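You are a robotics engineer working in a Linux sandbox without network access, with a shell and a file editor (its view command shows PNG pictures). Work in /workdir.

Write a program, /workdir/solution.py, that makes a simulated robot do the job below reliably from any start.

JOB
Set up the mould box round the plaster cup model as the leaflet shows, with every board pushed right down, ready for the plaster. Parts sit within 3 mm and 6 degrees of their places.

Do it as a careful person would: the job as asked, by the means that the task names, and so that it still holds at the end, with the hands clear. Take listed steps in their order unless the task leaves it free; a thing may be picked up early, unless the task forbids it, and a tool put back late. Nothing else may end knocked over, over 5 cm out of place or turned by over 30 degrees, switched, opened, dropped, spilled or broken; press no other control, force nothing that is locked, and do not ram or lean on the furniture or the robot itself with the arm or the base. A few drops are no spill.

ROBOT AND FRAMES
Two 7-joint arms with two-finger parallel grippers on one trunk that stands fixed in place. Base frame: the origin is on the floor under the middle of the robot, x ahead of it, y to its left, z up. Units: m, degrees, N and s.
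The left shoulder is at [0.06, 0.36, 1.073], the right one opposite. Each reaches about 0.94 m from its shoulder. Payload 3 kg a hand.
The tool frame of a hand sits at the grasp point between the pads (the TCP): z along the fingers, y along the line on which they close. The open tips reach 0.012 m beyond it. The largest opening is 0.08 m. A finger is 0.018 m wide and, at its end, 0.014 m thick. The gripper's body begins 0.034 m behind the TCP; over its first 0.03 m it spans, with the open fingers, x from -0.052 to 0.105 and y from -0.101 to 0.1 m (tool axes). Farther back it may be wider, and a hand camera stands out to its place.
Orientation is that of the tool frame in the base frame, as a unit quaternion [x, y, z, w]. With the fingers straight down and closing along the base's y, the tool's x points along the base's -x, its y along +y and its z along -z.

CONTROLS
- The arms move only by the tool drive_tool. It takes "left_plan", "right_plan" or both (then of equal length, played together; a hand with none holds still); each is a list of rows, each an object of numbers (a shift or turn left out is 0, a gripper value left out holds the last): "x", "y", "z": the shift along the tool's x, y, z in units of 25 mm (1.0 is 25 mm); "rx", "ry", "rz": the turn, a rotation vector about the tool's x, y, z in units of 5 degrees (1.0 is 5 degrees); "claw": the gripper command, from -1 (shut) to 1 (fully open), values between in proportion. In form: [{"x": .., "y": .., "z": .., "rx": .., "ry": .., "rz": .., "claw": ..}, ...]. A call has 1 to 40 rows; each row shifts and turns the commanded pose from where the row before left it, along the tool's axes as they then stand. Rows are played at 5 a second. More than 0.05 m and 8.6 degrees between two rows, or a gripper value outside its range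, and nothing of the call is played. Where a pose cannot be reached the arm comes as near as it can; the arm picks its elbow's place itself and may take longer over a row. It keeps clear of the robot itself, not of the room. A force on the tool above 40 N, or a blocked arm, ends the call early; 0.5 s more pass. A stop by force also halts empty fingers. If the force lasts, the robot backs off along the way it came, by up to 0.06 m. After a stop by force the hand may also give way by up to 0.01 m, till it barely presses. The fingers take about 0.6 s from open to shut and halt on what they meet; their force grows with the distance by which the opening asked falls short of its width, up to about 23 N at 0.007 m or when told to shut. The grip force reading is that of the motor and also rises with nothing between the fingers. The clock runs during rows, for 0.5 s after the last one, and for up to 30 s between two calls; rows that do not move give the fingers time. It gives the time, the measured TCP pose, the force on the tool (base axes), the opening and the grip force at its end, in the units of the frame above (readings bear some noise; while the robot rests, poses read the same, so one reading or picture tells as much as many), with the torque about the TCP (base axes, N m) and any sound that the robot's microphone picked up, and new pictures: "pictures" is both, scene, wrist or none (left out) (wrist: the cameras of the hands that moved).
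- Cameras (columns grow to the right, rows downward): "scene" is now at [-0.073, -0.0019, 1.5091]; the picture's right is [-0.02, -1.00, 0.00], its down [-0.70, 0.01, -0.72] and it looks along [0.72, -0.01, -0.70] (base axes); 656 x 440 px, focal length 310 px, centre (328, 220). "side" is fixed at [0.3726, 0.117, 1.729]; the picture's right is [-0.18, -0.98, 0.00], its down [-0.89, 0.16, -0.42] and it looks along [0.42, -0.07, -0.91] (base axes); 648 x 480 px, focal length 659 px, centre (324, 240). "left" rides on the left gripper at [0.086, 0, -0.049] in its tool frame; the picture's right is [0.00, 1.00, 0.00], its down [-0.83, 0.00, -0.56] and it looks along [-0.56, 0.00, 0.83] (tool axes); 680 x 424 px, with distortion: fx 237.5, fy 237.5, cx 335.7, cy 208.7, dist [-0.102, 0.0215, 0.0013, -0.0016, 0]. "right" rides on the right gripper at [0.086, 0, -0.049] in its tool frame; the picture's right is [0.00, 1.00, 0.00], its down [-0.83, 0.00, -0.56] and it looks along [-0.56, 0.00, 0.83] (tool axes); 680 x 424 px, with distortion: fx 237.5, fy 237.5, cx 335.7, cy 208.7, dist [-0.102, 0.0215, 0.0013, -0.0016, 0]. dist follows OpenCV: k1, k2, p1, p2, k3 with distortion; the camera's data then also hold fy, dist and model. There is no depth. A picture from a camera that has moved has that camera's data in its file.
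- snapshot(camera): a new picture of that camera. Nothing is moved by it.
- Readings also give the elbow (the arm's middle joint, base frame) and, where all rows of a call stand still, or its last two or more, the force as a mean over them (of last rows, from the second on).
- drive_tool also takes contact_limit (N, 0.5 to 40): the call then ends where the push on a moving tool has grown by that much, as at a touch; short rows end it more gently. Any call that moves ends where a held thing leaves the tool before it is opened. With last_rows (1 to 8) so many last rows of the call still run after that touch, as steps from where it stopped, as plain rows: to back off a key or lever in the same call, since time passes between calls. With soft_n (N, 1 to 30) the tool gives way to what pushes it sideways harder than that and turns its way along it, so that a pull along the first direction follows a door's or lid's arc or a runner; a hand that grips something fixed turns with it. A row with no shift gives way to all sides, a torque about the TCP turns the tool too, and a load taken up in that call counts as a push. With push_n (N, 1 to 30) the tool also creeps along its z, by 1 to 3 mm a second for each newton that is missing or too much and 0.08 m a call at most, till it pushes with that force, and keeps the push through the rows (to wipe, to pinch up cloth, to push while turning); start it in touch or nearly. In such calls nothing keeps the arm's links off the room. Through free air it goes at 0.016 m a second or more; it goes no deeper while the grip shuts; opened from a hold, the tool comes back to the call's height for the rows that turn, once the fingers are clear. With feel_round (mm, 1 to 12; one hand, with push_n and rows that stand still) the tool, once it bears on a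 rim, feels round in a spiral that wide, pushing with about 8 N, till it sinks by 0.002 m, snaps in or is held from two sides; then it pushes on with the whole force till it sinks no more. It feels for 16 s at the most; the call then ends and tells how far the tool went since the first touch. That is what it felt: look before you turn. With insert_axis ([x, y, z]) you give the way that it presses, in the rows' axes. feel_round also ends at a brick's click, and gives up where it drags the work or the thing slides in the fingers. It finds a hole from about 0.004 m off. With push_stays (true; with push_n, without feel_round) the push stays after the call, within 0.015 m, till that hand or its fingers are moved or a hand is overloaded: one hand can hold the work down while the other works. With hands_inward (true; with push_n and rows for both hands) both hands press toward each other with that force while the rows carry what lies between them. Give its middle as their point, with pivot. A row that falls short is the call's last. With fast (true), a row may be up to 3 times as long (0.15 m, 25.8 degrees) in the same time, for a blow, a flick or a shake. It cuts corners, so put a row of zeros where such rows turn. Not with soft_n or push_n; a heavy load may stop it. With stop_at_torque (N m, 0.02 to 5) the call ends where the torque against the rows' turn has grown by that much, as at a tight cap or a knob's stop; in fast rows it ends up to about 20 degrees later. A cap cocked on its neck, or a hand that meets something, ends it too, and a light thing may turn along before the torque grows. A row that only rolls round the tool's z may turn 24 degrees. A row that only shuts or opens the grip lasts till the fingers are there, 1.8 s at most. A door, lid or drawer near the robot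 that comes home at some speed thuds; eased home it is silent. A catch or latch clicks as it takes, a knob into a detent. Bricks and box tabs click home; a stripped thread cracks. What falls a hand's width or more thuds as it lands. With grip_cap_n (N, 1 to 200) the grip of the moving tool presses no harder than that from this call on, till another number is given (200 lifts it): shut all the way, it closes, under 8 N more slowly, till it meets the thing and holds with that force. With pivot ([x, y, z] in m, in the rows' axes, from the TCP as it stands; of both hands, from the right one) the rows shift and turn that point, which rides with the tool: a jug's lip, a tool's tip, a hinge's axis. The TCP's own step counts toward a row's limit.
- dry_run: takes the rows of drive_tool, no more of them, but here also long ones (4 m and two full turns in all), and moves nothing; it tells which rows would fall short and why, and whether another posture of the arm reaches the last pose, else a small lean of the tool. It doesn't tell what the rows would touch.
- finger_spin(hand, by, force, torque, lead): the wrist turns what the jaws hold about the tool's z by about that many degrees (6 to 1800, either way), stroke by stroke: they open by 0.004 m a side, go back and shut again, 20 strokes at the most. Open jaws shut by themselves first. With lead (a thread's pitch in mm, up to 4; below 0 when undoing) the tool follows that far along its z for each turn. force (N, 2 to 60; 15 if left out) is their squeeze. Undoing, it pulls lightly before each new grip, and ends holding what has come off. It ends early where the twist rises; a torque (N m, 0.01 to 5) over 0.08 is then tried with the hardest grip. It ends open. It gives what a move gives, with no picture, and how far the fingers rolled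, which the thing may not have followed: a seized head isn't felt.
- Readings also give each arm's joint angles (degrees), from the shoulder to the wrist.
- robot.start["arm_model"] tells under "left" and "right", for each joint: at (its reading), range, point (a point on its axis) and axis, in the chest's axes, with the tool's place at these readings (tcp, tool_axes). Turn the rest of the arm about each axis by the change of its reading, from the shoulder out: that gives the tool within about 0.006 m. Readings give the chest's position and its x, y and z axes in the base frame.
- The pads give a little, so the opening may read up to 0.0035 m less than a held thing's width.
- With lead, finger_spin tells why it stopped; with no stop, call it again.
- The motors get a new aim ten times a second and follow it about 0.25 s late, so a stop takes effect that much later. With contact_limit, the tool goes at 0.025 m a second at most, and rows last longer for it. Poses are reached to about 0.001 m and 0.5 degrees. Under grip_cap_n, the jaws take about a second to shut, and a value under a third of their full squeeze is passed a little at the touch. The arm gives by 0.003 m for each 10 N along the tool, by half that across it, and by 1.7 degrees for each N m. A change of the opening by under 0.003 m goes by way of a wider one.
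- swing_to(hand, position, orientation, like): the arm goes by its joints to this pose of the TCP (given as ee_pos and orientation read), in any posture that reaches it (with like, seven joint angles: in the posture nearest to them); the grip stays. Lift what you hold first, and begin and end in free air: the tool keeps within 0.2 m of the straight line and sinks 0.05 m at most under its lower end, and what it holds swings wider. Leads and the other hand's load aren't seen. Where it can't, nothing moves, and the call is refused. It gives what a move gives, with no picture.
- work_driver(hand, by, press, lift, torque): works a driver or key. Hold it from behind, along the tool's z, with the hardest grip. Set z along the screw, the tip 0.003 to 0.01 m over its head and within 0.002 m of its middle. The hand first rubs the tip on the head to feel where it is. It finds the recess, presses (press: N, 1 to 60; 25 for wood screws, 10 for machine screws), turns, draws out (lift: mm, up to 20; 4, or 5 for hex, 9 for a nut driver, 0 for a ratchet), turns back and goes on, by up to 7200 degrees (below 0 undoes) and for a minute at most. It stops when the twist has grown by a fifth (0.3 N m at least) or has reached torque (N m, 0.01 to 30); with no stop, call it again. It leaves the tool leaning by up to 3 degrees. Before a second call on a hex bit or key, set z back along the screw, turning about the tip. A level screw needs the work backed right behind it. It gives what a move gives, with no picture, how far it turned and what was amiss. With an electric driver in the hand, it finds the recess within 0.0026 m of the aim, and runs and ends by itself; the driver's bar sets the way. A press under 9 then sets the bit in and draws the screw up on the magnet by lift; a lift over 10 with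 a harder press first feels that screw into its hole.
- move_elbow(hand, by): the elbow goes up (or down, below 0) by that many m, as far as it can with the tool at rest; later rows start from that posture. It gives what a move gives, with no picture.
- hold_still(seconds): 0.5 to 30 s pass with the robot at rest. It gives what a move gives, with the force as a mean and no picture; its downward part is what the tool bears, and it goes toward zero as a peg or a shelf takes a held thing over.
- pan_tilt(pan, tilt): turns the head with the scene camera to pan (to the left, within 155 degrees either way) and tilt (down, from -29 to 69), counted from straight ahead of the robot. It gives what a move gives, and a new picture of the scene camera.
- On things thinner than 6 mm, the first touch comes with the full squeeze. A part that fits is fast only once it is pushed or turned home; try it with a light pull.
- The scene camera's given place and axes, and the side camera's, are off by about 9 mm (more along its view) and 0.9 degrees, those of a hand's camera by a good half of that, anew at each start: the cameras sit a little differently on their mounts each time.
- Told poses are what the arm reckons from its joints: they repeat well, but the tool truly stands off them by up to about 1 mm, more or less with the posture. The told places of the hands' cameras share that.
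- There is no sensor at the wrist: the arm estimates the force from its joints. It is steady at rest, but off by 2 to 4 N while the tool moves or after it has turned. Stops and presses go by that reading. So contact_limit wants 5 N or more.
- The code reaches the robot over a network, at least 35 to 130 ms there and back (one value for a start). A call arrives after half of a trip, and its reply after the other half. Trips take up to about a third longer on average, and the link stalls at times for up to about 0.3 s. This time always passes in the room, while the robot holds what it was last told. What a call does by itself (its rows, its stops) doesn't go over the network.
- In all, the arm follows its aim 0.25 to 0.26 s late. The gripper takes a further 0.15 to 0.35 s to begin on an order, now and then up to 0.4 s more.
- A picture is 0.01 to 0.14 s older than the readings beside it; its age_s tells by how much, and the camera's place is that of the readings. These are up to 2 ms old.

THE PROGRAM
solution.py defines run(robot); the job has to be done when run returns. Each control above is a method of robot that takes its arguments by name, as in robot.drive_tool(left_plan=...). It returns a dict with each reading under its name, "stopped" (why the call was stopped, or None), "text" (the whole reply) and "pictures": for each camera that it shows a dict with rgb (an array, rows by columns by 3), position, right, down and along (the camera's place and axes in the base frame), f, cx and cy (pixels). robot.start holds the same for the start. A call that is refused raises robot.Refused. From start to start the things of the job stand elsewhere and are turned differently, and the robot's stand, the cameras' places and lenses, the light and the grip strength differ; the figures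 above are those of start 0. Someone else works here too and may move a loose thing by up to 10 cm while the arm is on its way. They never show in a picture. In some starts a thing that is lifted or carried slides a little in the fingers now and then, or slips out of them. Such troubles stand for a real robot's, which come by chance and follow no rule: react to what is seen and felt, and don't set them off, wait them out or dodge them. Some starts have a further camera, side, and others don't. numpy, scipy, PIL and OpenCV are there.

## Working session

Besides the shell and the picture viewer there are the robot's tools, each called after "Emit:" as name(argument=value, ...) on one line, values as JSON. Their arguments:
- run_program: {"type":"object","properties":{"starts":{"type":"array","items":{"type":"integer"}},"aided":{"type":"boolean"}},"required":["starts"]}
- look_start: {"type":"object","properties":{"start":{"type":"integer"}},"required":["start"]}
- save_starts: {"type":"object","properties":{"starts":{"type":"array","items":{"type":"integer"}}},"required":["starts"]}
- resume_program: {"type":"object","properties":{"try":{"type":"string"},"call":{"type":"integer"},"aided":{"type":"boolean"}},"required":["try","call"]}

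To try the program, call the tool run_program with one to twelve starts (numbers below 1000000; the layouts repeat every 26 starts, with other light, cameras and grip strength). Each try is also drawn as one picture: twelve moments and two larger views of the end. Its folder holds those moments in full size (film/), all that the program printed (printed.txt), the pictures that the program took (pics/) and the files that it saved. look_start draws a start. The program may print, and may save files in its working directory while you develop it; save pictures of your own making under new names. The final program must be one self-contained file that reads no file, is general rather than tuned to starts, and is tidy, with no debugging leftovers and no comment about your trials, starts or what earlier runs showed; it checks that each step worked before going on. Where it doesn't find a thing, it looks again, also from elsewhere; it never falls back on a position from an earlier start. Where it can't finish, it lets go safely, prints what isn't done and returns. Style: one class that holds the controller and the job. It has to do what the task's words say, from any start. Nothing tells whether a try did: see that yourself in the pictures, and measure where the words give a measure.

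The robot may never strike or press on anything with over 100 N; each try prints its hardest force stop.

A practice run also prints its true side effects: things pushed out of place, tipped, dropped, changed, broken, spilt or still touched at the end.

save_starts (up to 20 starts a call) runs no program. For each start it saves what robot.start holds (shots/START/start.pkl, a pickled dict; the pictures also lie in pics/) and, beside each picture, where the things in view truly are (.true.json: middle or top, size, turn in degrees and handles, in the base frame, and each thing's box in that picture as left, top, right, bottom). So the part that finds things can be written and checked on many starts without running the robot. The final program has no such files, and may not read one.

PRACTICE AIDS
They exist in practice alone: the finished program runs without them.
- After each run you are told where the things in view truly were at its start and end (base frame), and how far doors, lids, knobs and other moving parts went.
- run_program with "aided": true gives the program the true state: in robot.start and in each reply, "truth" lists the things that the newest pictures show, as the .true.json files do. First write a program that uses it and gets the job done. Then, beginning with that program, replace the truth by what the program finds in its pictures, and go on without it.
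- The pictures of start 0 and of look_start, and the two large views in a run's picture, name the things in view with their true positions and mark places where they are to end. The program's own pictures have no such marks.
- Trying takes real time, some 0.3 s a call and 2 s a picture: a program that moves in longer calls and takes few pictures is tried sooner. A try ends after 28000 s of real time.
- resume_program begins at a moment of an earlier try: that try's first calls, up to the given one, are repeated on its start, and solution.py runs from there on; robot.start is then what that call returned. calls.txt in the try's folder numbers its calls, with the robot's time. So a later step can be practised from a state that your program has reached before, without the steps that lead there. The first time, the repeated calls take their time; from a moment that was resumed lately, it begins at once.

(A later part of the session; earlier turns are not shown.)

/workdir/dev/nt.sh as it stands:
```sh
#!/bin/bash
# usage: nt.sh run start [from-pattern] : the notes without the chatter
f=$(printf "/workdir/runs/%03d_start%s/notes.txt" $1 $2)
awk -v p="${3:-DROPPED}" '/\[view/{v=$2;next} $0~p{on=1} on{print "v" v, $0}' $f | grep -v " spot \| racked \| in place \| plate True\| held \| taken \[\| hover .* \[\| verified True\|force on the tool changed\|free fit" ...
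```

Emit:
run_program(starts=[163,164,165,166,167,168,169,170,171,172,173,200], aided=true)

```text
start 163: the program ran to its end; ended at 2191 s after 1091 calls; force stops 0; side effects: none; picture: runs/020_start163/film.png
truly, at the start (base frame, m): casting plate middle [0.783, 0.06, 0.769], turned -95.0 degrees; mould key middle [0.741, 0.27, 0.748], turned -123.0 degrees; mould key middle [0.78, 0.25, 0.748], turned -95.0 degrees; mould key middle [0.785, 0.203, 0.748], turned -67.0 degrees; mould key middle [0.867, 0.199, 0.748], turned -63.0 degrees; pouring collar middle [0.645, 0.233, 0.746], turned -95.0 degrees; plaster cup model middle [0.618, 0.102, 0.766], turned -107.0 degrees; foot ring middle [0.625, 0.011, 0.745], turned -109.0 degrees; pale cottle board middle [0.796, -0.123, 0.788], turned 7.0 degrees; dark cottle board middle [0.8, -0.159, 0.788], turned 7.0 degrees; pale cottle board middle [0.805, -0.196, 0.788], turned 7.0 degrees; dark cottle board middle [0.809, -0.233, 0.788], turned 7.0 degrees; bridge bar middle [0.791, -0.086, 0.763], turned 7.0 degrees; colour pot middle [0.715, 0.392, 0.75], turned -84.0 degrees; board rack middle [0.8, -0.159, 0.751], turned -83.0 degrees
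truly, at the end (base frame, m): casting plate middle [0.741, 0.046, 0.769], turned -94.0 degrees; mould key middle [0.701, 0.012, 0.772], turned -166.0 degrees; mould key middle [0.776, 0.007, 0.772], turned -96.0 degrees; mould key middle [0.78, 0.081, 0.772], turned -51.0 degrees; mould key middle [0.706, 0.086, 0.772], turned -169.0 degrees; pouring collar middle [0.741, 0.047, 0.77], turned -113.0 degrees; plaster cup model middle [0.671, 0.078, 0.79], turned -128.0 degrees; foot ring middle [0.625, 0.011, 0.745], turned -109.0 degrees; pale cottle board middle [0.796, -0.123, 0.788], turned 7.0 degrees; dark cottle board middle [0.8, -0.159, 0.788], turned 7.0 degrees; pale cottle board middle [0.805, -0.196, 0.788], turned 7.0 degrees; dark cottle board middle [0.809, -0.233, 0.788], turned 7.0 degrees; bridge bar middle [0.791, -0.086, 0.763], turned 7.0 degrees; brown mailer right front ear middle [0.616, 0.547, 0.741], turned to -0.0 degrees (shut 90.0, open 0.0); colour pot middle [0.715, 0.392, 0.75], turned -84.0 degrees; brown mailer right inner wall middle [0.697, 0.484, 0.741], turned to 0.0 degrees (shut 90.0, open 0.0)
truly, parts that move: brown mailer right inner wall turns from 90 (shut) to 0 (open) degrees: 0 at the start, 0 to 0 on the way, 0 at the end; brown mailer right front ear turns from 90 (shut) to 0 (open) degrees: -0 at the start, -0 to -0 on the way, -0 at the end
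Not finished: the cup model could not be picked up. Not in place: cup model, foot ring, pale board, pale board, dark board, dark board, bridge bar

start 164: the program ran to its end; ended at 1018 s after 574 calls; force stops 0; side effects: none; picture: runs/020_start164/film.png
truly, at the start (base frame, m): casting plate middle [0.833, 0.063, 0.769], turned -84.0 degrees; mould key middle [0.634, 0.208, 0.748], turned -77.0 degrees; mould key middle [0.704, 0.168, 0.748], turned -119.0 degrees; mould key middle [0.738, 0.227, 0.748], turned -117.0 degrees; mould key middle [0.851, 0.288, 0.748], turned -90.0 degrees; pouring collar middle [0.748, 0.306, 0.746], turned -122.0 degrees; plaster cup model middle [0.618, 0.089, 0.766], turned -111.0 degrees; foot ring middle [0.601, 0.014, 0.745], turned -56.0 degrees; pale cottle board middle [0.785, -0.114, 0.788], turned 3.0 degrees; dark cottle board middle [0.787, -0.151, 0.788], turned 3.0 degrees; pale cottle board middle [0.789, -0.188, 0.788], turned 3.0 degrees; dark cottle board middle [0.791, -0.225, 0.788], turned 3.0 degrees; bridge bar middle [0.783, -0.077, 0.763], turned 3.0 degrees; board rack middle [0.787, -0.151, 0.751], turned -87.0 degrees; colour pot middle [0.715, 0.392, 0.75], turned -84.0 degrees; brown mailer right inner wall middle [0.697, 0.484, 0.741], turned to 0.0 degrees (shut 90.0, open 0.0)
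truly, at the end (base frame, m): casting plate middle [0.753, 0.063, 0.769], turned -76.0 degrees; mould key middle [0.799, 0.036, 0.772], turned -63.0 degrees; mould key middle [0.727, 0.018, 0.772], turned -105.0 degrees; mould key middle [0.78, 0.108, 0.772], turned -2.0 degrees; mould key middle [0.708, 0.09, 0.772], turned -99.0 degrees; pouring collar middle [0.754, 0.063, 0.77], turned -150.0 degrees; plaster cup model middle [0.753, 0.063, 0.802], turned -17.0 degrees; foot ring middle [0.754, 0.064, 0.826], turned -35.0 degrees; pale cottle board middle [0.785, -0.114, 0.788], turned 3.0 degrees; dark cottle board middle [0.787, -0.151, 0.788], turned 3.0 degrees; pale cottle board middle [0.789, -0.188, 0.788], turned 3.0 degrees; dark cottle board middle [0.791, -0.225, 0.788], turned 3.0 degrees; bridge bar middle [0.783, -0.077, 0.763], turned 3.0 degrees; brown mailer right front ear middle [0.615, 0.547, 0.741], turned to -0.0 degrees (shut 90.0, open 0.0); colour pot middle [0.715, 0.392, 0.75], turned -84.0 degrees; brown mailer right inner wall middle [0.697, 0.484, 0.741], turned to 0.0 degrees (shut 90.0, open 0.0)
truly, parts that move: brown mailer right inner wall turns from 90 (shut) to 0 (open) degrees: 0 at the start, 0 to 0 on the way, 0 at the end; brown mailer right front ear turns from 90 (shut) to 0 (open) degrees: -0 at the start, -0 to -0 on the way, -0 at the end
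Not finished: enough. Not in place: pale board, pale board, dark board, dark board, bridge bar

start 165: the program ran to its end; ended at 767 s after 478 calls; force stops 0; side effects: none; picture: runs/020_start165/film.png
truly, at the start (base frame, m): casting plate middle [0.786, 0.093, 0.769], turned -83.0 degrees; mould key middle [0.815, 0.277, 0.748], turned -72.0 degrees; mould key middle [0.717, 0.246, 0.748], turned -113.0 degrees; mould key middle [0.797, 0.224, 0.748], turned -53.0 degrees; mould key middle [0.876, 0.279, 0.748], turned -65.0 degrees; pouring collar middle [0.648, 0.277, 0.746], turned -80.0 degrees; plaster cup model middle [0.611, 0.104, 0.766], turned -75.0 degrees; foot ring middle [0.624, -0.018, 0.745], turned -63.0 degrees; pale cottle board middle [0.747, -0.105, 0.788], turned -4.0 degrees; dark cottle board middle [0.744, -0.142, 0.788], turned -4.0 degrees; pale cottle board middle [0.742, -0.179, 0.788], turned -4.0 degrees; dark cottle board middle [0.74, -0.216, 0.788], turned -4.0 degrees; bridge bar middle [0.749, -0.069, 0.763], turned -4.0 degrees; board rack middle [0.744, -0.142, 0.751], turned -94.0 degrees; colour pot middle [0.715, 0.392, 0.75], turned -84.0 degrees; brown mailer right inner wall middle [0.697, 0.484, 0.741], turned to 0.0 degrees (shut 90.0, open 0.0)
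truly, at the end (base frame, m): casting plate middle [0.677, 0.111, 0.769], turned -77.0 degrees; mould key middle [0.705, 0.155, 0.772], turned -104.0 degrees; mould key middle [0.721, 0.083, 0.772], turned -115.0 degrees; mould key middle [0.649, 0.067, 0.772], turned -54.0 degrees; mould key middle [0.633, 0.139, 0.772], turned -137.0 degrees; pouring collar middle [0.677, 0.111, 0.77], turned -82.0 degrees; plaster cup model middle [0.676, 0.111, 0.802], turned -125.0 degrees; foot ring middle [0.677, 0.111, 0.826], turned -51.0 degrees; pale cottle board middle [0.747, -0.105, 0.788], turned -4.0 degrees; dark cottle board middle [0.744, -0.142, 0.788], turned -4.0 degrees; pale cottle board middle [0.742, -0.179, 0.788], turned -4.0 degrees; dark cottle board middle [0.74, -0.216, 0.788], turned -4.0 degrees; bridge bar middle [0.749, -0.069, 0.763], turned -4.0 degrees; brown mailer right front ear middle [0.616, 0.547, 0.741], turned to -0.0 degrees (shut 90.0, open 0.0); colour pot middle [0.715, 0.392, 0.75], turned -84.0 degrees; brown mailer right inner wall middle [0.697, 0.484, 0.741], turned to 0.0 degrees (shut 90.0, open 0.0)
truly, parts that move: brown mailer right inner wall turns from 90 (shut) to 0 (open) degrees: 0 at the start, 0 to 0 on the way, 0 at the end; brown mailer right front ear turns from 90 (shut) to 0 (open) degrees: -0 at the start, -0 to -0 on the way, -0 at the end
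Not finished: enough. Not in place: pale board, pale board, dark board, dark board, bridge bar

start 166: the program ran to its end; ended at 1197 s after 688 calls; force stops 0; side effects: none; picture: runs/020_start166/film.png
truly, at the start (base frame, m): casting plate middle [0.794, 0.095, 0.769], turned -89.0 degrees; mould key middle [0.74, 0.211, 0.748], turned -90.0 degrees; mould key middle [0.777, 0.225, 0.748], turned -103.0 degrees; mould key middle [0.783, 0.277, 0.748], turned -119.0 degrees; mould key middle [0.87, 0.275, 0.748], turned -78.0 degrees; pouring collar middle [0.702, 0.284, 0.746], turned -87.0 degrees; plaster cup model middle [0.658, 0.1, 0.766], turned -92.0 degrees; foot ring middle [0.584, 0.065, 0.745], turned -94.0 degrees; pale cottle board middle [0.825, -0.114, 0.788], turned -39.0 degrees; dark cottle board middle [0.801, -0.143, 0.788], turned -39.0 degrees; pale cottle board middle [0.778, -0.172, 0.788], turned -39.0 degrees; dark cottle board middle [0.755, -0.2, 0.788], turned -39.0 degrees; bridge bar middle [0.848, -0.086, 0.763], turned -39.0 degrees; board rack middle [0.801, -0.143, 0.751], turned -129.0 degrees; colour pot middle [0.715, 0.392, 0.75], turned -84.0 degrees
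truly, at the end (base frame, m): casting plate middle [0.783, 0.105, 0.769], turned -89.0 degrees; mould key middle [0.746, 0.142, 0.772], turned -79.0 degrees; mould key middle [0.747, 0.068, 0.772], turned -87.0 degrees; mould key middle [0.82, 0.143, 0.772], turned 123.0 degrees; mould key middle [0.821, 0.069, 0.772], turned -93.0 degrees; pouring collar middle [0.784, 0.105, 0.77], turned -111.0 degrees; plaster cup model middle [0.783, 0.106, 0.802], turned -132.0 degrees; foot ring middle [0.783, 0.106, 0.826], turned -139.0 degrees; pale cottle board middle [0.825, -0.114, 0.788], turned -39.0 degrees; dark cottle board middle [0.801, -0.143, 0.788], turned -39.0 degrees; pale cottle board middle [0.778, -0.172, 0.788], turned -39.0 degrees; dark cottle board middle [0.755, -0.2, 0.788], turned -39.0 degrees; bridge bar middle [0.848, -0.086, 0.763], turned -39.0 degrees; brown mailer right front ear middle [0.616, 0.547, 0.741], turned to -0.0 degrees (shut 90.0, open 0.0); colour pot middle [0.715, 0.392, 0.75], turned -84.0 degrees; brown mailer right inner wall middle [0.697, 0.484, 0.741], turned to 0.0 degrees (shut 90.0, open 0.0)
truly, parts that move: brown mailer right front ear turns from 90 (shut) to 0 (open) degrees: -0 at the start, -0 to -0 on the way, -0 at the end; brown mailer right inner wall turns from 90 (shut) to 0 (open) degrees: 0 at the start, 0 to 0 on the way, 0 at the end
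Not finished: enough. Not in place: pale board, pale board, dark board, dark board, bridge bar

start 167: the program ran to its end; ended at 1577 s after 831 calls; force stops 0; side effects: none; picture: runs/020_start167/film.png
truly, at the start (base frame, m): casting plate middle [0.79, 0.064, 0.769], turned -85.0 degrees; mould key middle [0.746, 0.21, 0.748], turned -67.0 degrees; mould key middle [0.741, 0.257, 0.748], turned -122.0 degrees; mould key middle [0.819, 0.26, 0.748], turned -72.0 degrees; mould key middle [0.882, 0.276, 0.748], turned -93.0 degrees; pouring collar middle [0.674, 0.217, 0.746], turned -96.0 degrees; plaster cup model middle [0.612, 0.095, 0.766], turned -98.0 degrees; foot ring middle [0.654, 0.032, 0.745], turned -87.0 degrees; pale cottle board middle [0.818, -0.125, 0.788], turned 8.0 degrees; dark cottle board middle [0.823, -0.161, 0.788], turned 8.0 degrees; pale cottle board middle [0.828, -0.198, 0.788], turned 8.0 degrees; dark cottle board middle [0.833, -0.235, 0.788], turned 8.0 degrees; bridge bar middle [0.813, -0.088, 0.763], turned 8.0 degrees; colour pot middle [0.715, 0.392, 0.75], turned -84.0 degrees; brown mailer right inner wall middle [0.697, 0.484, 0.741], turned to 0.0 degrees (shut 90.0, open 0.0); colour pot middle [0.805, 0.39, 0.75], turned -84.0 degrees
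truly, at the end (base frame, m): casting plate middle [0.767, 0.091, 0.769], turned -84.0 degrees; mould key middle [0.807, 0.058, 0.772], turned -46.0 degrees; mould key middle [0.734, 0.05, 0.772], turned 12.0 degrees; mould key middle [0.8, 0.132, 0.772], turned -111.0 degrees; mould key middle [0.726, 0.125, 0.772], turned -146.0 degrees; pouring collar middle [0.767, 0.091, 0.77], turned -110.0 degrees; plaster cup model middle [0.767, 0.091, 0.802], turned -90.0 degrees; foot ring middle [0.767, 0.091, 0.826], turned -155.0 degrees; pale cottle board middle [0.818, -0.125, 0.788], turned 8.0 degrees; dark cottle board middle [0.823, -0.161, 0.788], turned 8.0 degrees; pale cottle board middle [0.828, -0.198, 0.788], turned 8.0 degrees; dark cottle board middle [0.833, -0.235, 0.788], turned 8.0 degrees; bridge bar middle [0.813, -0.088, 0.763], turned 8.0 degrees; brown mailer right front ear middle [0.616, 0.547, 0.741], turned to -0.0 degrees (shut 90.0, open 0.0); colour pot middle [0.715, 0.392, 0.75], turned -84.0 degrees; brown mailer right inner wall middle [0.697, 0.484, 0.741], turned to 0.0 degrees (shut 90.0, open 0.0)
truly, parts that move: brown mailer right inner wall turns from 90 (shut) to 0 (open) degrees: 0 at the start, 0 to 0 on the way, 0 at the end; brown mailer right front ear turns from 90 (shut) to 0 (open) degrees: -0 at the start, -0 to -0 on the way, -0 at the end
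Not finished: enough. Not in place: pale board, pale board, dark board, dark board, bridge bar

start 168: the program ran to its end; ended at 1191 s after 664 calls; force stops 0; side effects: none; picture: runs/020_start168/film.png
truly, at the start (base frame, m): casting plate middle [0.778, 0.082, 0.769], turned -89.0 degrees; mould key middle [0.821, 0.29, 0.748], turned -64.0 degrees; mould key middle [0.758, 0.208, 0.748], turned -72.0 degrees; mould key middle [0.713, 0.226, 0.748], turned -81.0 degrees; mould key middle [0.877, 0.241, 0.748], turned -103.0 degrees; pouring collar middle [0.643, 0.259, 0.746], turned -103.0 degrees; plaster cup model middle [0.607, 0.118, 0.766], turned -105.0 degrees; foot ring middle [0.628, 0.03, 0.745], turned -62.0 degrees; pale cottle board middle [0.695, -0.079, 0.788], turned 0.0 degrees; dark cottle board middle [0.695, -0.116, 0.788], turned 0.0 degrees; pale cottle board middle [0.695, -0.153, 0.788], turned 0.0 degrees; dark cottle board middle [0.695, -0.19, 0.788], turned 0.0 degrees; bridge bar middle [0.694, -0.042, 0.763], turned 0.0 degrees; board rack middle [0.695, -0.116, 0.751], turned -90.0 degrees; colour pot middle [0.715, 0.392, 0.75], turned -84.0 degrees; brown mailer right inner wall middle [0.697, 0.484, 0.741], turned to 0.0 degrees (shut 90.0, open 0.0)
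truly, at the end (base frame, m): casting plate middle [0.742, 0.099, 0.769], turned -90.0 degrees; mould key middle [0.78, 0.135, 0.772], turned -109.0 degrees; mould key middle [0.705, 0.062, 0.772], turned -72.0 degrees; mould key middle [0.779, 0.061, 0.772], turned -114.0 degrees; mould key middle [0.705, 0.135, 0.772], turned -59.0 degrees; pouring collar middle [0.742, 0.099, 0.77], turned -121.0 degrees; plaster cup model middle [0.742, 0.099, 0.802], turned -136.0 degrees; foot ring middle [0.742, 0.099, 0.826], turned -128.0 degrees; pale cottle board middle [0.695, -0.079, 0.788], turned 0.0 degrees; dark cottle board middle [0.695, -0.116, 0.788], turned 0.0 degrees; pale cottle board middle [0.695, -0.153, 0.788], turned 0.0 degrees; dark cottle board middle [0.695, -0.19, 0.788], turned 0.0 degrees; bridge bar middle [0.694, -0.042, 0.763], turned 0.0 degrees; brown mailer right front ear middle [0.616, 0.547, 0.741], turned to -0.0 degrees (shut 90.0, open 0.0); colour pot middle [0.715, 0.392, 0.75], turned -84.0 degrees; brown mailer right inner wall middle [0.697, 0.484, 0.741], turned to 0.0 degrees (shut 90.0, open 0.0)
truly, parts that move: brown mailer right inner wall turns from 90 (shut) to 0 (open) degrees: 0 at the start, 0 to 0 on the way, 0 at the end; brown mailer right front ear turns from 90 (shut) to 0 (open) degrees: -0 at the start, -0 to -0 on the way, -0 at the end
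Not finished: enough. Not in place: pale board, pale board, dark board, dark board, bridge bar

start 169: the program ran to its end; ended at 1312 s after 721 calls; force stops 0; side effects: none; picture: runs/020_start169/film.png
truly, at the start (base frame, m): casting plate middle [0.783, 0.101, 0.769], turned -85.0 degrees; mould key middle [0.728, 0.225, 0.748], turned -104.0 degrees; mould key middle [0.79, 0.248, 0.748], turned -85.0 degrees; mould key middle [0.912, 0.193, 0.748], turned -74.0 degrees; mould key middle [0.846, 0.257, 0.748], turned -111.0 degrees; pouring collar middle [0.612, 0.231, 0.746], turned -71.0 degrees; plaster cup model middle [0.622, 0.092, 0.766], turned -98.0 degrees; foot ring middle [0.602, 0.013, 0.745], turned -85.0 degrees; pale cottle board middle [0.697, -0.104, 0.788], turned 21.0 degrees; dark cottle board middle [0.711, -0.138, 0.788], turned 21.0 degrees; pale cottle board middle [0.724, -0.173, 0.788], turned 21.0 degrees; dark cottle board middle [0.737, -0.207, 0.788], turned 21.0 degrees; bridge bar middle [0.684, -0.069, 0.763], turned 21.0 degrees; colour pot middle [0.715, 0.392, 0.75], turned -84.0 degrees; board rack middle [0.711, -0.138, 0.751], turned -69.0 degrees; brown mailer right inner wall middle [0.697, 0.484, 0.741], turned to 0.0 degrees (shut 90.0, open 0.0)
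truly, at the end (base frame, m): casting plate middle [0.747, 0.117, 0.769], turned -80.0 degrees; mould key middle [0.777, 0.159, 0.772], turned -106.0 degrees; mould key middle [0.791, 0.087, 0.772], turned 158.0 degrees; mould key middle [0.705, 0.147, 0.772], turned 106.0 degrees; mould key middle [0.717, 0.074, 0.772], turned -162.0 degrees; pouring collar middle [0.748, 0.117, 0.77], turned -78.0 degrees; plaster cup model middle [0.747, 0.117, 0.802], turned -108.0 degrees; foot ring middle [0.748, 0.117, 0.826], turned -79.0 degrees; pale cottle board middle [0.697, -0.104, 0.788], turned 21.0 degrees; dark cottle board middle [0.711, -0.138, 0.788], turned 21.0 degrees; pale cottle board middle [0.724, -0.173, 0.788], turned 21.0 degrees; dark cottle board middle [0.737, -0.207, 0.788], turned 21.0 degrees; bridge bar middle [0.684, -0.069, 0.763], turned 21.0 degrees; brown mailer right front ear middle [0.616, 0.547, 0.741], turned to -0.0 degrees (shut 90.0, open 0.0); colour pot middle [0.715, 0.392, 0.75], turned -84.0 degrees; brown mailer right inner wall middle [0.697, 0.484, 0.741], turned to 0.0 degrees (shut 90.0, open 0.0)
truly, parts that move: brown mailer right inner wall turns from 90 (shut) to 0 (open) degrees: 0 at the start, 0 to 0 on the way, 0 at the end; brown mailer right front ear turns from 90 (shut) to 0 (open) degrees: -0 at the start, -0 to -0 on the way, -0 at the end
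Not finished: enough. Not in place: pale board, pale board, dark board, dark board, bridge bar

start 170: the program ran to its end; ended at 1225 s after 711 calls; force stops 0; side effects: none; picture: runs/020_start170/film.png
truly, at the start (base frame, m): casting plate middle [0.776, 0.087, 0.769], turned -90.0 degrees; mould key middle [0.743, 0.212, 0.748], turned -98.0 degrees; mould key middle [0.922, 0.165, 0.748], turned -59.0 degrees; mould key middle [0.805, 0.224, 0.748], turned -120.0 degrees; mould key middle [0.856, 0.285, 0.748], turned -92.0 degrees; pouring collar middle [0.62, 0.216, 0.746], turned -64.0 degrees; plaster cup model middle [0.629, 0.113, 0.766], turned -68.0 degrees; foot ring middle [0.652, -0.082, 0.745], turned -61.0 degrees; pale cottle board middle [0.772, -0.118, 0.788], turned 4.0 degrees; dark cottle board middle [0.775, -0.155, 0.788], turned 4.0 degrees; pale cottle board middle [0.777, -0.192, 0.788], turned 4.0 degrees; dark cottle board middle [0.779, -0.229, 0.788], turned 4.0 degrees; bridge bar middle [0.77, -0.081, 0.763], turned 4.0 degrees; board rack middle [0.775, -0.155, 0.751], turned -86.0 degrees; colour pot middle [0.715, 0.392, 0.75], turned -84.0 degrees
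truly, at the end (base frame, m): casting plate middle [0.727, 0.05, 0.769], turned -92.0 degrees; mould key middle [0.765, 0.086, 0.772], turned -99.0 degrees; mould key middle [0.691, 0.088, 0.772], turned 24.0 degrees; mould key middle [0.763, 0.012, 0.772], turned -107.0 degrees; mould key middle [0.689, 0.014, 0.772], turned -168.0 degrees; pouring collar middle [0.727, 0.05, 0.77], turned -88.0 degrees; plaster cup model middle [0.727, 0.05, 0.802], turned -112.0 degrees; foot ring middle [0.728, 0.05, 0.826], turned -65.0 degrees; pale cottle board middle [0.772, -0.118, 0.788], turned 4.0 degrees; dark cottle board middle [0.775, -0.155, 0.788], turned 4.0 degrees; pale cottle board middle [0.777, -0.192, 0.788], turned 4.0 degrees; dark cottle board middle [0.779, -0.229, 0.788], turned 4.0 degrees; bridge bar middle [0.77, -0.081, 0.763], turned 4.0 degrees; brown mailer right front ear middle [0.615, 0.547, 0.741], turned to -0.0 degrees (shut 90.0, open 0.0); colour pot middle [0.715, 0.392, 0.75], turned -84.0 degrees; brown mailer right inner wall middle [0.697, 0.484, 0.741], turned to 0.0 degrees (shut 90.0, open 0.0)
truly, parts that move: brown mailer right front ear turns from 90 (shut) to 0 (open) degrees: -0 at the start, -0 to -0 on the way, -0 at the end; brown mailer right inner wall turns from 90 (shut) to 0 (open) degrees: 0 at the start, 0 to 0 on the way, 0 at the end
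Not finished: enough. Not in place: pale board, pale board, dark board, dark board, bridge bar

start 171: the program ran to its end; ended at 1009 s after 520 calls; force stops 0; side effects: mb model broken; picture: runs/020_start171/film.png
truly, at the start (base frame, m): casting plate middle [0.797, 0.09, 0.769], turned -85.0 degrees; mould key middle [0.84, 0.283, 0.748], turned -75.0 degrees; mould key middle [0.769, 0.275, 0.748], turned -90.0 degrees; mould key middle [0.799, 0.214, 0.748], turned -107.0 degrees; mould key middle [0.893, 0.278, 0.748], turned -72.0 degrees; pouring collar middle [0.624, 0.241, 0.746], turned -57.0 degrees; plaster cup model middle [0.619, 0.108, 0.766], turned -94.0 degrees; foot ring middle [0.638, 0.016, 0.745], turned -82.0 degrees; pale cottle board middle [0.752, -0.107, 0.788], turned -32.0 degrees; dark cottle board middle [0.732, -0.138, 0.788], turned -32.0 degrees; pale cottle board middle [0.713, -0.169, 0.788], turned -32.0 degrees; dark cottle board middle [0.693, -0.2, 0.788], turned -32.0 degrees; bridge bar middle [0.772, -0.075, 0.763], turned -32.0 degrees; board rack middle [0.732, -0.138, 0.751], turned -122.0 degrees; colour pot middle [0.715, 0.392, 0.75], turned -84.0 degrees
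truly, at the end (base frame, m): casting plate middle [0.749, 0.082, 0.769], turned -79.0 degrees; mould key middle [0.779, 0.125, 0.772], turned -109.0 degrees; mould key middle [0.793, 0.053, 0.772], turned -123.0 degrees; mould key middle [0.706, 0.111, 0.772], turned -26.0 degrees; mould key middle [0.72, 0.038, 0.772], turned 29.0 degrees; pouring collar middle [0.749, 0.082, 0.77], turned -49.0 degrees; plaster cup model middle [-7.001, 1.298, -59.974], turned -125.0 degrees; foot ring middle [0.638, 0.016, 0.745], turned -82.0 degrees; pale cottle board middle [0.752, -0.107, 0.788], turned -32.0 degrees; dark cottle board middle [0.732, -0.138, 0.788], turned -32.0 degrees; pale cottle board middle [0.713, -0.169, 0.788], turned -32.0 degrees; dark cottle board middle [0.693, -0.2, 0.788], turned -32.0 degrees; bridge bar middle [0.772, -0.075, 0.763], turned -32.0 degrees; brown mailer right front ear middle [0.615, 0.547, 0.741], turned to -0.0 degrees (shut 90.0, open 0.0); colour pot middle [0.715, 0.392, 0.75], turned -84.0 degrees; brown mailer right inner wall middle [0.697, 0.484, 0.741], turned to 0.0 degrees (shut 90.0, open 0.0)
truly, parts that move: brown mailer right front ear turns from 90 (shut) to 0 (open) degrees: -0 at the start, -0 to -0 on the way, -0 at the end; brown mailer right inner wall turns from 90 (shut) to 0 (open) degrees: 0 at the start, 0 to 0 on the way, 0 at the end; brown mailer right lid wing turns from 90 (shut) to 0 (open) degrees: 0 at the start, 0 to 0 on the way, 0 at the end
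Not finished: gave up the search early. Not in place: cup model, foot ring, pale board, pale board, dark board, dark board, bridge bar

start 172: the program ran to its end; ended at 922 s after 530 calls; force stops 0; side effects: none; picture: runs/020_start172/film.png
truly, at the start (base frame, m): casting plate middle [0.822, 0.095, 0.769], turned -83.0 degrees; mould key middle [0.851, 0.266, 0.748], turned -103.0 degrees; mould key middle [0.748, 0.236, 0.748], turned -77.0 degrees; mould key middle [0.851, 0.226, 0.748], turned -83.0 degrees; mould key middle [0.915, 0.251, 0.748], turned -96.0 degrees; pouring collar middle [0.609, 0.241, 0.746], turned -88.0 degrees; plaster cup model middle [0.649, 0.095, 0.766], turned -63.0 degrees; foot ring middle [0.623, 0.027, 0.745], turned -87.0 degrees; pale cottle board middle [0.69, -0.088, 0.788], turned 0.0 degrees; dark cottle board middle [0.69, -0.125, 0.788], turned 0.0 degrees; pale cottle board middle [0.69, -0.162, 0.788], turned 0.0 degrees; dark cottle board middle [0.69, -0.199, 0.788], turned 0.0 degrees; bridge bar middle [0.69, -0.051, 0.763], turned 0.0 degrees; colour pot middle [0.715, 0.392, 0.75], turned -84.0 degrees; brown mailer right inner wall middle [0.697, 0.484, 0.741], turned to 0.0 degrees (shut 90.0, open 0.0); board rack middle [0.69, -0.125, 0.751], turned -90.0 degrees
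truly, at the end (base frame, m): casting plate middle [0.775, 0.107, 0.769], turned -81.0 degrees; mould key middle [0.806, 0.15, 0.772], turned -124.0 degrees; mould key middle [0.818, 0.076, 0.772], turned -37.0 degrees; mould key middle [0.744, 0.065, 0.772], turned -15.0 degrees; mould key middle [0.729, 0.139, 0.775], turned -91.0 degrees; pouring collar middle [0.776, 0.107, 0.77], turned -42.0 degrees; plaster cup model middle [0.775, 0.107, 0.802], turned -42.0 degrees; foot ring middle [0.775, 0.107, 0.826], turned -70.0 degrees; pale cottle board middle [0.69, -0.088, 0.788], turned 0.0 degrees; dark cottle board middle [0.69, -0.125, 0.788], turned 0.0 degrees; pale cottle board middle [0.69, -0.162, 0.788], turned 0.0 degrees; dark cottle board middle [0.69, -0.199, 0.788], turned 0.0 degrees; bridge bar middle [0.69, -0.051, 0.763], turned 0.0 degrees; brown mailer right front ear middle [0.615, 0.547, 0.741], turned to -0.0 degrees (shut 90.0, open 0.0); colour pot middle [0.715, 0.392, 0.75], turned -84.0 degrees; brown mailer right inner wall middle [0.697, 0.484, 0.741], turned to 0.0 degrees (shut 90.0, open 0.0)
truly, parts that move: brown mailer right inner wall turns from 90 (shut) to 0 (open) degrees: 0 at the start, 0 to 0 on the way, 0 at the end; brown mailer right front ear turns from 90 (shut) to 0 (open) degrees: -0 at the start, -0 to -0 on the way, -0 at the end
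Not finished: enough. Not in place: pale board, pale board, dark board, dark board, bridge bar

start 173: the program ran to its end; ended at 1117 s after 647 calls; force stops 0; side effects: none; picture: runs/020_start173/film.png
truly, at the start (base frame, m): casting plate middle [0.776, 0.091, 0.769], turned -90.0 degrees; mould key middle [0.643, 0.18, 0.748], turned -80.0 degrees; mould key middle [0.682, 0.222, 0.748], turned -66.0 degrees; mould key middle [0.788, 0.214, 0.748], turned -96.0 degrees; mould key middle [0.905, 0.226, 0.748], turned -116.0 degrees; pouring collar middle [0.75, 0.292, 0.746], turned -79.0 degrees; plaster cup model middle [0.606, 0.124, 0.766], turned -97.0 degrees; foot ring middle [0.629, -0.051, 0.745], turned -84.0 degrees; pale cottle board middle [0.774, -0.111, 0.788], turned 9.0 degrees; dark cottle board middle [0.779, -0.148, 0.788], turned 9.0 degrees; pale cottle board middle [0.785, -0.184, 0.788], turned 9.0 degrees; dark cottle board middle [0.79, -0.221, 0.788], turned 9.0 degrees; bridge bar middle [0.768, -0.075, 0.763], turned 9.0 degrees; colour pot middle [0.715, 0.392, 0.75], turned -84.0 degrees; board rack middle [0.779, -0.148, 0.751], turned -81.0 degrees; brown mailer right inner wall middle [0.697, 0.484, 0.741], turned to 0.0 degrees (shut 90.0, open 0.0)
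truly, at the end (base frame, m): casting plate middle [0.709, 0.077, 0.769], turned -93.0 degrees; mould key middle [0.67, 0.042, 0.772], turned -151.0 degrees; mould key middle [0.744, 0.038, 0.772], turned -63.0 degrees; mould key middle [0.748, 0.112, 0.772], turned 117.0 degrees; mould key middle [0.675, 0.116, 0.772], turned -77.0 degrees; pouring collar middle [0.709, 0.077, 0.77], turned -48.0 degrees; plaster cup model middle [0.709, 0.077, 0.802], turned -114.0 degrees; foot ring middle [0.709, 0.077, 0.826], turned -103.0 degrees; pale cottle board middle [0.774, -0.111, 0.788], turned 9.0 degrees; dark cottle board middle [0.779, -0.148, 0.788], turned 9.0 degrees; pale cottle board middle [0.785, -0.184, 0.788], turned 9.0 degrees; dark cottle board middle [0.79, -0.221, 0.788], turned 9.0 degrees; bridge bar middle [0.768, -0.075, 0.763], turned 9.0 degrees; brown mailer right front ear middle [0.615, 0.547, 0.741], turned to -0.0 degrees (shut 90.0, open 0.0); colour pot middle [0.715, 0.392, 0.75], turned -84.0 degrees; brown mailer right inner wall middle [0.697, 0.484, 0.741], turned to 0.0 degrees (shut 90.0, open 0.0)
truly, parts that move: brown mailer right inner wall turns from 90 (shut) to 0 (open) degrees: 0 at the start, 0 to 0 on the way, 0 at the end; brown mailer right front ear turns from 90 (shut) to 0 (open) degrees: -0 at the start, -0 to -0 on the way, -0 at the end
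Not finished: enough. Not in place: pale board, pale board, dark board, dark board, bridge bar

start 200: the program ran to its end; ended at 1027 s after 679 calls; force stops 0; side effects: none; picture: runs/020_start200/film.png
truly, at the start (base frame, m): casting plate middle [0.686, -0.092, 0.769], turned -179.0 degrees; mould key middle [0.877, -0.044, 0.748], turned -160.0 degrees; mould key middle [0.801, 0.03, 0.748], turned 168.0 degrees; mould key middle [0.803, -0.26, 0.748], turned -174.0 degrees; mould key middle [0.814, -0.094, 0.748], turned 154.0 degrees; pouring collar middle [0.874, 0.028, 0.746], turned 172.0 degrees; plaster cup model middle [0.699, 0.066, 0.766], turned -157.0 degrees; foot ring middle [0.585, 0.098, 0.745], turned -175.0 degrees; pale cottle board middle [0.498, -0.022, 0.788], turned -75.0 degrees; dark cottle board middle [0.463, -0.032, 0.788], turned -75.0 degrees; pale cottle board middle [0.427, -0.042, 0.788], turned -75.0 degrees; dark cottle board middle [0.391, -0.052, 0.788], turned -75.0 degrees; bridge bar middle [0.534, -0.012, 0.763], turned -75.0 degrees; mould box leaflet middle [0.65, -0.413, 0.873], turned 180.0 degrees; board rack middle [0.463, -0.032, 0.751], turned -165.0 degrees
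truly, at the end (base frame, m): casting plate middle [0.686, -0.092, 0.769], turned -179.0 degrees; mould key middle [0.724, -0.055, 0.772], turned 125.0 degrees; mould key middle [0.649, -0.056, 0.772], turned 153.0 degrees; mould key middle [0.65, -0.13, 0.772], turned -47.0 degrees; mould key middle [0.724, -0.129, 0.772], turned -8.0 degrees; pouring collar middle [0.687, -0.092, 0.77], turned 82.0 degrees; plaster cup model middle [0.68, 0.086, 0.765], turned 173.0 degrees; foot ring middle [0.585, 0.098, 0.745], turned -175.0 degrees; pale cottle board middle [0.498, -0.022, 0.788], turned -75.0 degrees; dark cottle board middle [0.463, -0.032, 0.788], turned -75.0 degrees; pale cottle board middle [0.427, -0.042, 0.788], turned -75.0 degrees; dark cottle board middle [0.391, -0.052, 0.788], turned -75.0 degrees; bridge bar middle [0.534, -0.012, 0.763], turned -75.0 degrees; mould box leaflet middle [0.65, -0.413, 0.873], turned 180.0 degrees
truly, parts that move: brown mailer right inner wall turns from 90 (shut) to 0 (open) degrees: 0 at the start, 0 to 0 on the way, 0 at the end
Not finished: gave up the search early. Not in place: cup model, foot ring, pale board, pale board, dark board, dark board, bridge bar
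```

```bash
cd /workdir/dev && ./nt.sh 20 172 | grep -v "elbow\|PUSH\|grasp" | head -70
```

```text
v19 102 138.4 DROPPED key 2 11 [0.770 0.182 0.833]
v24 116 155.4 survey {} [0.775 0.106] []
v27 126 187.5 EXAMINED key 3 (0.993, 143, ([0.748 , 0.236, 0.747]), ([-0.012 , 0.003, 0.999]))
v27 126 187.5 STEP key ('left', 0.835, ([-0.000, 0. , 0.015]), 9.999)
v33 149 222.0 STEP key ('left', 0.800, ([-0.000, 0. , 0.015]), 9.999)
v39 169 247.7 STEP key ('left', 2.183, ([0.000, 0. , 0.015]), -10.000)
v45 192 277.7 STEP key ('left', 3.328, ([0.003, 0. , 0.017]), -35.999)
v48 206 298.8 DROPPED key 3 35 [0.894 0.240 0.836]
v53 224 321.8 survey {} [0.775 0.106] []
v56 234 351.0 EXAMINED key 3 (1.0, 144, ([0.901, 0.244, 0.747]), ([-0.001, 0.000, 1. ]))
v56 234 351.0 STEP key ('left', 2.806, ([0.001, 0. , 0.016]), -28.000)
v62 259 391.1 STEP collar ('left', 0.250, ([-0. , 0. , 0.014]), 7.016e-15)
v65 273 413.6 DROPPED collar 8 12 [0.774 0.105 0.832]
v70 287 430.2 stray fits collar [(0.84, 188)]
v70 287 430.2 survey {} [0.775 0.106] [('collar', ([0.764, 0.118, 0.786]), ([0.715 , 0.182, 0.675 ]))]
v73 297 463.8 EXAMINED collar 3 (0.897, 122, ([0.761, 0.121, 0.789]), ([-0.501, 0.568, 0.652]))
v73 301 474.4 RESCUE collar ('left', 0.200, 0.071, ([0.001 , 0. , 0.016]), ([ 0.394, -0.314, -0.863]))
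v75 306 483.2 inspected 0.870 74 [ 0.000 0.000 -0.000 -0.002 0.030 0.315] 0.002
v75 311 490.8 approached [0. 0.000 0. ] [0.055 0.128 0.148]
v75 312 492.8 shut 0.058 [ 0.4 0.1 -0.4]
v75 313 496.1 lifted 0.058 [-0.2 0.2 -0.4]
v75 313 496.1 onward (False, ([0.681, 0.255, 0.79 ]))
v75 320 510.0 set down [-0.000 -0. -0. ]
v80 334 525.2 survey {} [0.774 0.106] []
v83 345 557.3 EXAMINED collar 3 (0.951, 137, ([0.681, 0.254, 0.745]), ([0.006, 0.002, 1. ]))
v83 345 557.3 STEP collar ('left', 0.250, ([-0. , 0. , 0.014]), 7.016e-15)
v89 366 587.8 STEP cup ('left', 0.039, ([-0. , 0. , 0.02]), 7.016e-15)
v92 379 606.8 DROPPED cup 6 12 [0.756 0.105 0.839]
v97 393 623.2 stray fits cup [(1.0, 449)]
v97 393 623.2 survey {} [0.775 0.106] [('cup', ([0.730, 0.100, 0.772]), ([-0.287, 0.008, 0.957]))]
v100 403 669.0 EXAMINED cup 3 (0.822, 222, ([0.723, 0.099, 0.796]), ([-0.280, -0.044, 0.958]))
v100 408 699.7 RESCUE cup ('left', 0.150, 0.067, ([ 0.000, -0.000, 0.021]), ([ 0.395, -0.181, -0.900]))
v102 414 709.3 inspected 0.804 140 [-0.000 0.000 -0.000 -0.003 -0.003 -0. ] 0.000
v102 416 714.1 approached [-0.000 -0. 0.000] [0.318 0.336 0.177]
v102 417 715.8 shut 0.052 [ 0.6 0. -1.5]
v102 418 719.2 lifted 0.052 [-1.2 -0.5 1.1]
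v102 418 719.2 onward (False, ([0.721, 0.255, 0.79 ]))
v102 424 731.3 set down [0. 0.000 0.000]
v107 438 746.7 survey {} [0.774 0.106] []
v110 449 783.1 EXAMINED cup 3 (0.739, 213, ([0.720, 0.254, 0.766 ]), ([-0.000, 0.010, 0.999]))
v110 449 783.1 STEP cup ('left', 0.000, ([-0. , 0. , 0.02]), 7.016e-15)
v116 470 826.2 STEP ring ('left', 3.532e-05, ([-0. , 0. , 0.014]), 7.016e-15)
v119 480 839.7 ! drive_tool heard: thud [0.653 0.042 0.862] [17.9, 36.9, 11.6, 98.0, -9.3, 46.0, -39.5]
v119 482 842.8 DROPPED ring 2 11 [0.654 0.043 0.861]
v124 497 860.2 survey {} [0.774 0.106] []
v127 507 889.7 EXAMINED ring 3 (0.986, 142, ([0.614, 0.023, 0.745]), ([ 0.018, -0.019, 0.999]))
v127 507 889.7 STEP ring ('left', 0.000, ([-0. , 0. , 0.014]), 7.016e-15)
```

```bash
cd /workdir/dev && ./nt.sh 20 163 "DROPPED cup" | grep -v "elbow\|PUSH\|grasp" | head -50; echo; ./nt.sh 20 171 "DROPPED cup" | grep -v "elbow\|PUSH\|grasp" | head -30; echo;  ./nt.sh 20 200 "DROPPED cup" | grep -v "elbow\|PUSH\|grasp" | head -30
```

```text
v251 1021 1989.5 DROPPED cup 5 12 [0.704 0.061 0.838]
v256 1035 2006.2 stray fits cup [(0.96, 420)]
v256 1035 2006.2 survey {} [0.739 0.044] [('cup', ([0.669, 0.077, 0.764]), ([0.001, 0.000, 1. ]))]
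v259 1045 2052.1 EXAMINED cup 3 (0.824, 211, ([0.670, 0.077, 0.790]), ([0.002, 0.008, 1. ]))
v264 1056 2074.3 stray fits cup [(0.92, 404)]
v264 1056 2074.3 survey {} [0.739 0.044] [('cup', ([0.669, 0.077, 0.764]), ([0.010, 0.000, 0.999]))]
v267 1066 2117.1 EXAMINED cup 3 (0.816, 209, ([0.669, 0.077, 0.790]), ([0.003, 0.008, 1. ]))
v272 1077 2137.2 stray fits cup [(0.9, 394)]
v272 1077 2137.2 survey {} [0.739 0.044] [('cup', ([0.669, 0.077, 0.764]), ([ 0.001, -0.012, 0.999]))]
v275 1088 2176.2 EXAMINED cup 3 (0.821, 211, ([0.669, 0.077, 0.790]), ([0.003, 0.008, 1. ]))

v117 445 741.2 DROPPED cup 3 14 [0.663 0.099 0.839]
v122 459 757.5 stray fits cup [(0.38, 70)]
v122 459 757.5 survey {'cup': 1} [0.749 0.081] []
v127 473 805.2 stray fits cup [(0.4, 229)]
v127 473 805.2 survey {'cup': 1} [0.749 0.081] []
v132 484 847.3 stray fits cup [(0.44, 317)]
v132 484 847.3 survey {'cup': 1} [0.749 0.081] []
v137 495 887.5 stray fits cup [(0.43, 157)]
v137 495 887.5 survey {'cup': 1} [0.749 0.081] []
v142 508 932.6 stray fits cup [(0.39, 153)]
v142 508 932.6 survey {'cup': 1} [0.749 0.082] []
v147 519 976.1 stray fits cup [(0.29, 155)]
v147 519 976.1 survey {'cup': 1} [0.749 0.082] []

v90 565 728.6 DROPPED cup 3 10 [ 0.691 -0.029 0.839]
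v95 593 757.0 stray fits cup [(0.46, 73)]
v95 593 757.0 survey {'cup': 1} [ 0.686 -0.092] []
v100 610 803.9 stray fits cup [(0.43, 135)]
v100 610 803.9 survey {'cup': 1} [ 0.686 -0.091] []
v105 621 845.1 stray fits cup [(0.38, 369)]
v105 621 845.1 survey {'cup': 1} [ 0.685 -0.092] []
v110 632 885.6 stray fits cup [(0.55, 104)]
v110 632 885.6 survey {'cup': 1} [ 0.685 -0.092] []
v115 653 939.8 stray fits cup [(0.53, 407)]
v115 653 939.8 survey {'cup': 1} [ 0.686 -0.093] []
v120 674 989.7 stray fits cup [(0.36, 452)]
v120 674 989.7 survey {'cup': 1} [ 0.686 -0.092] []
```

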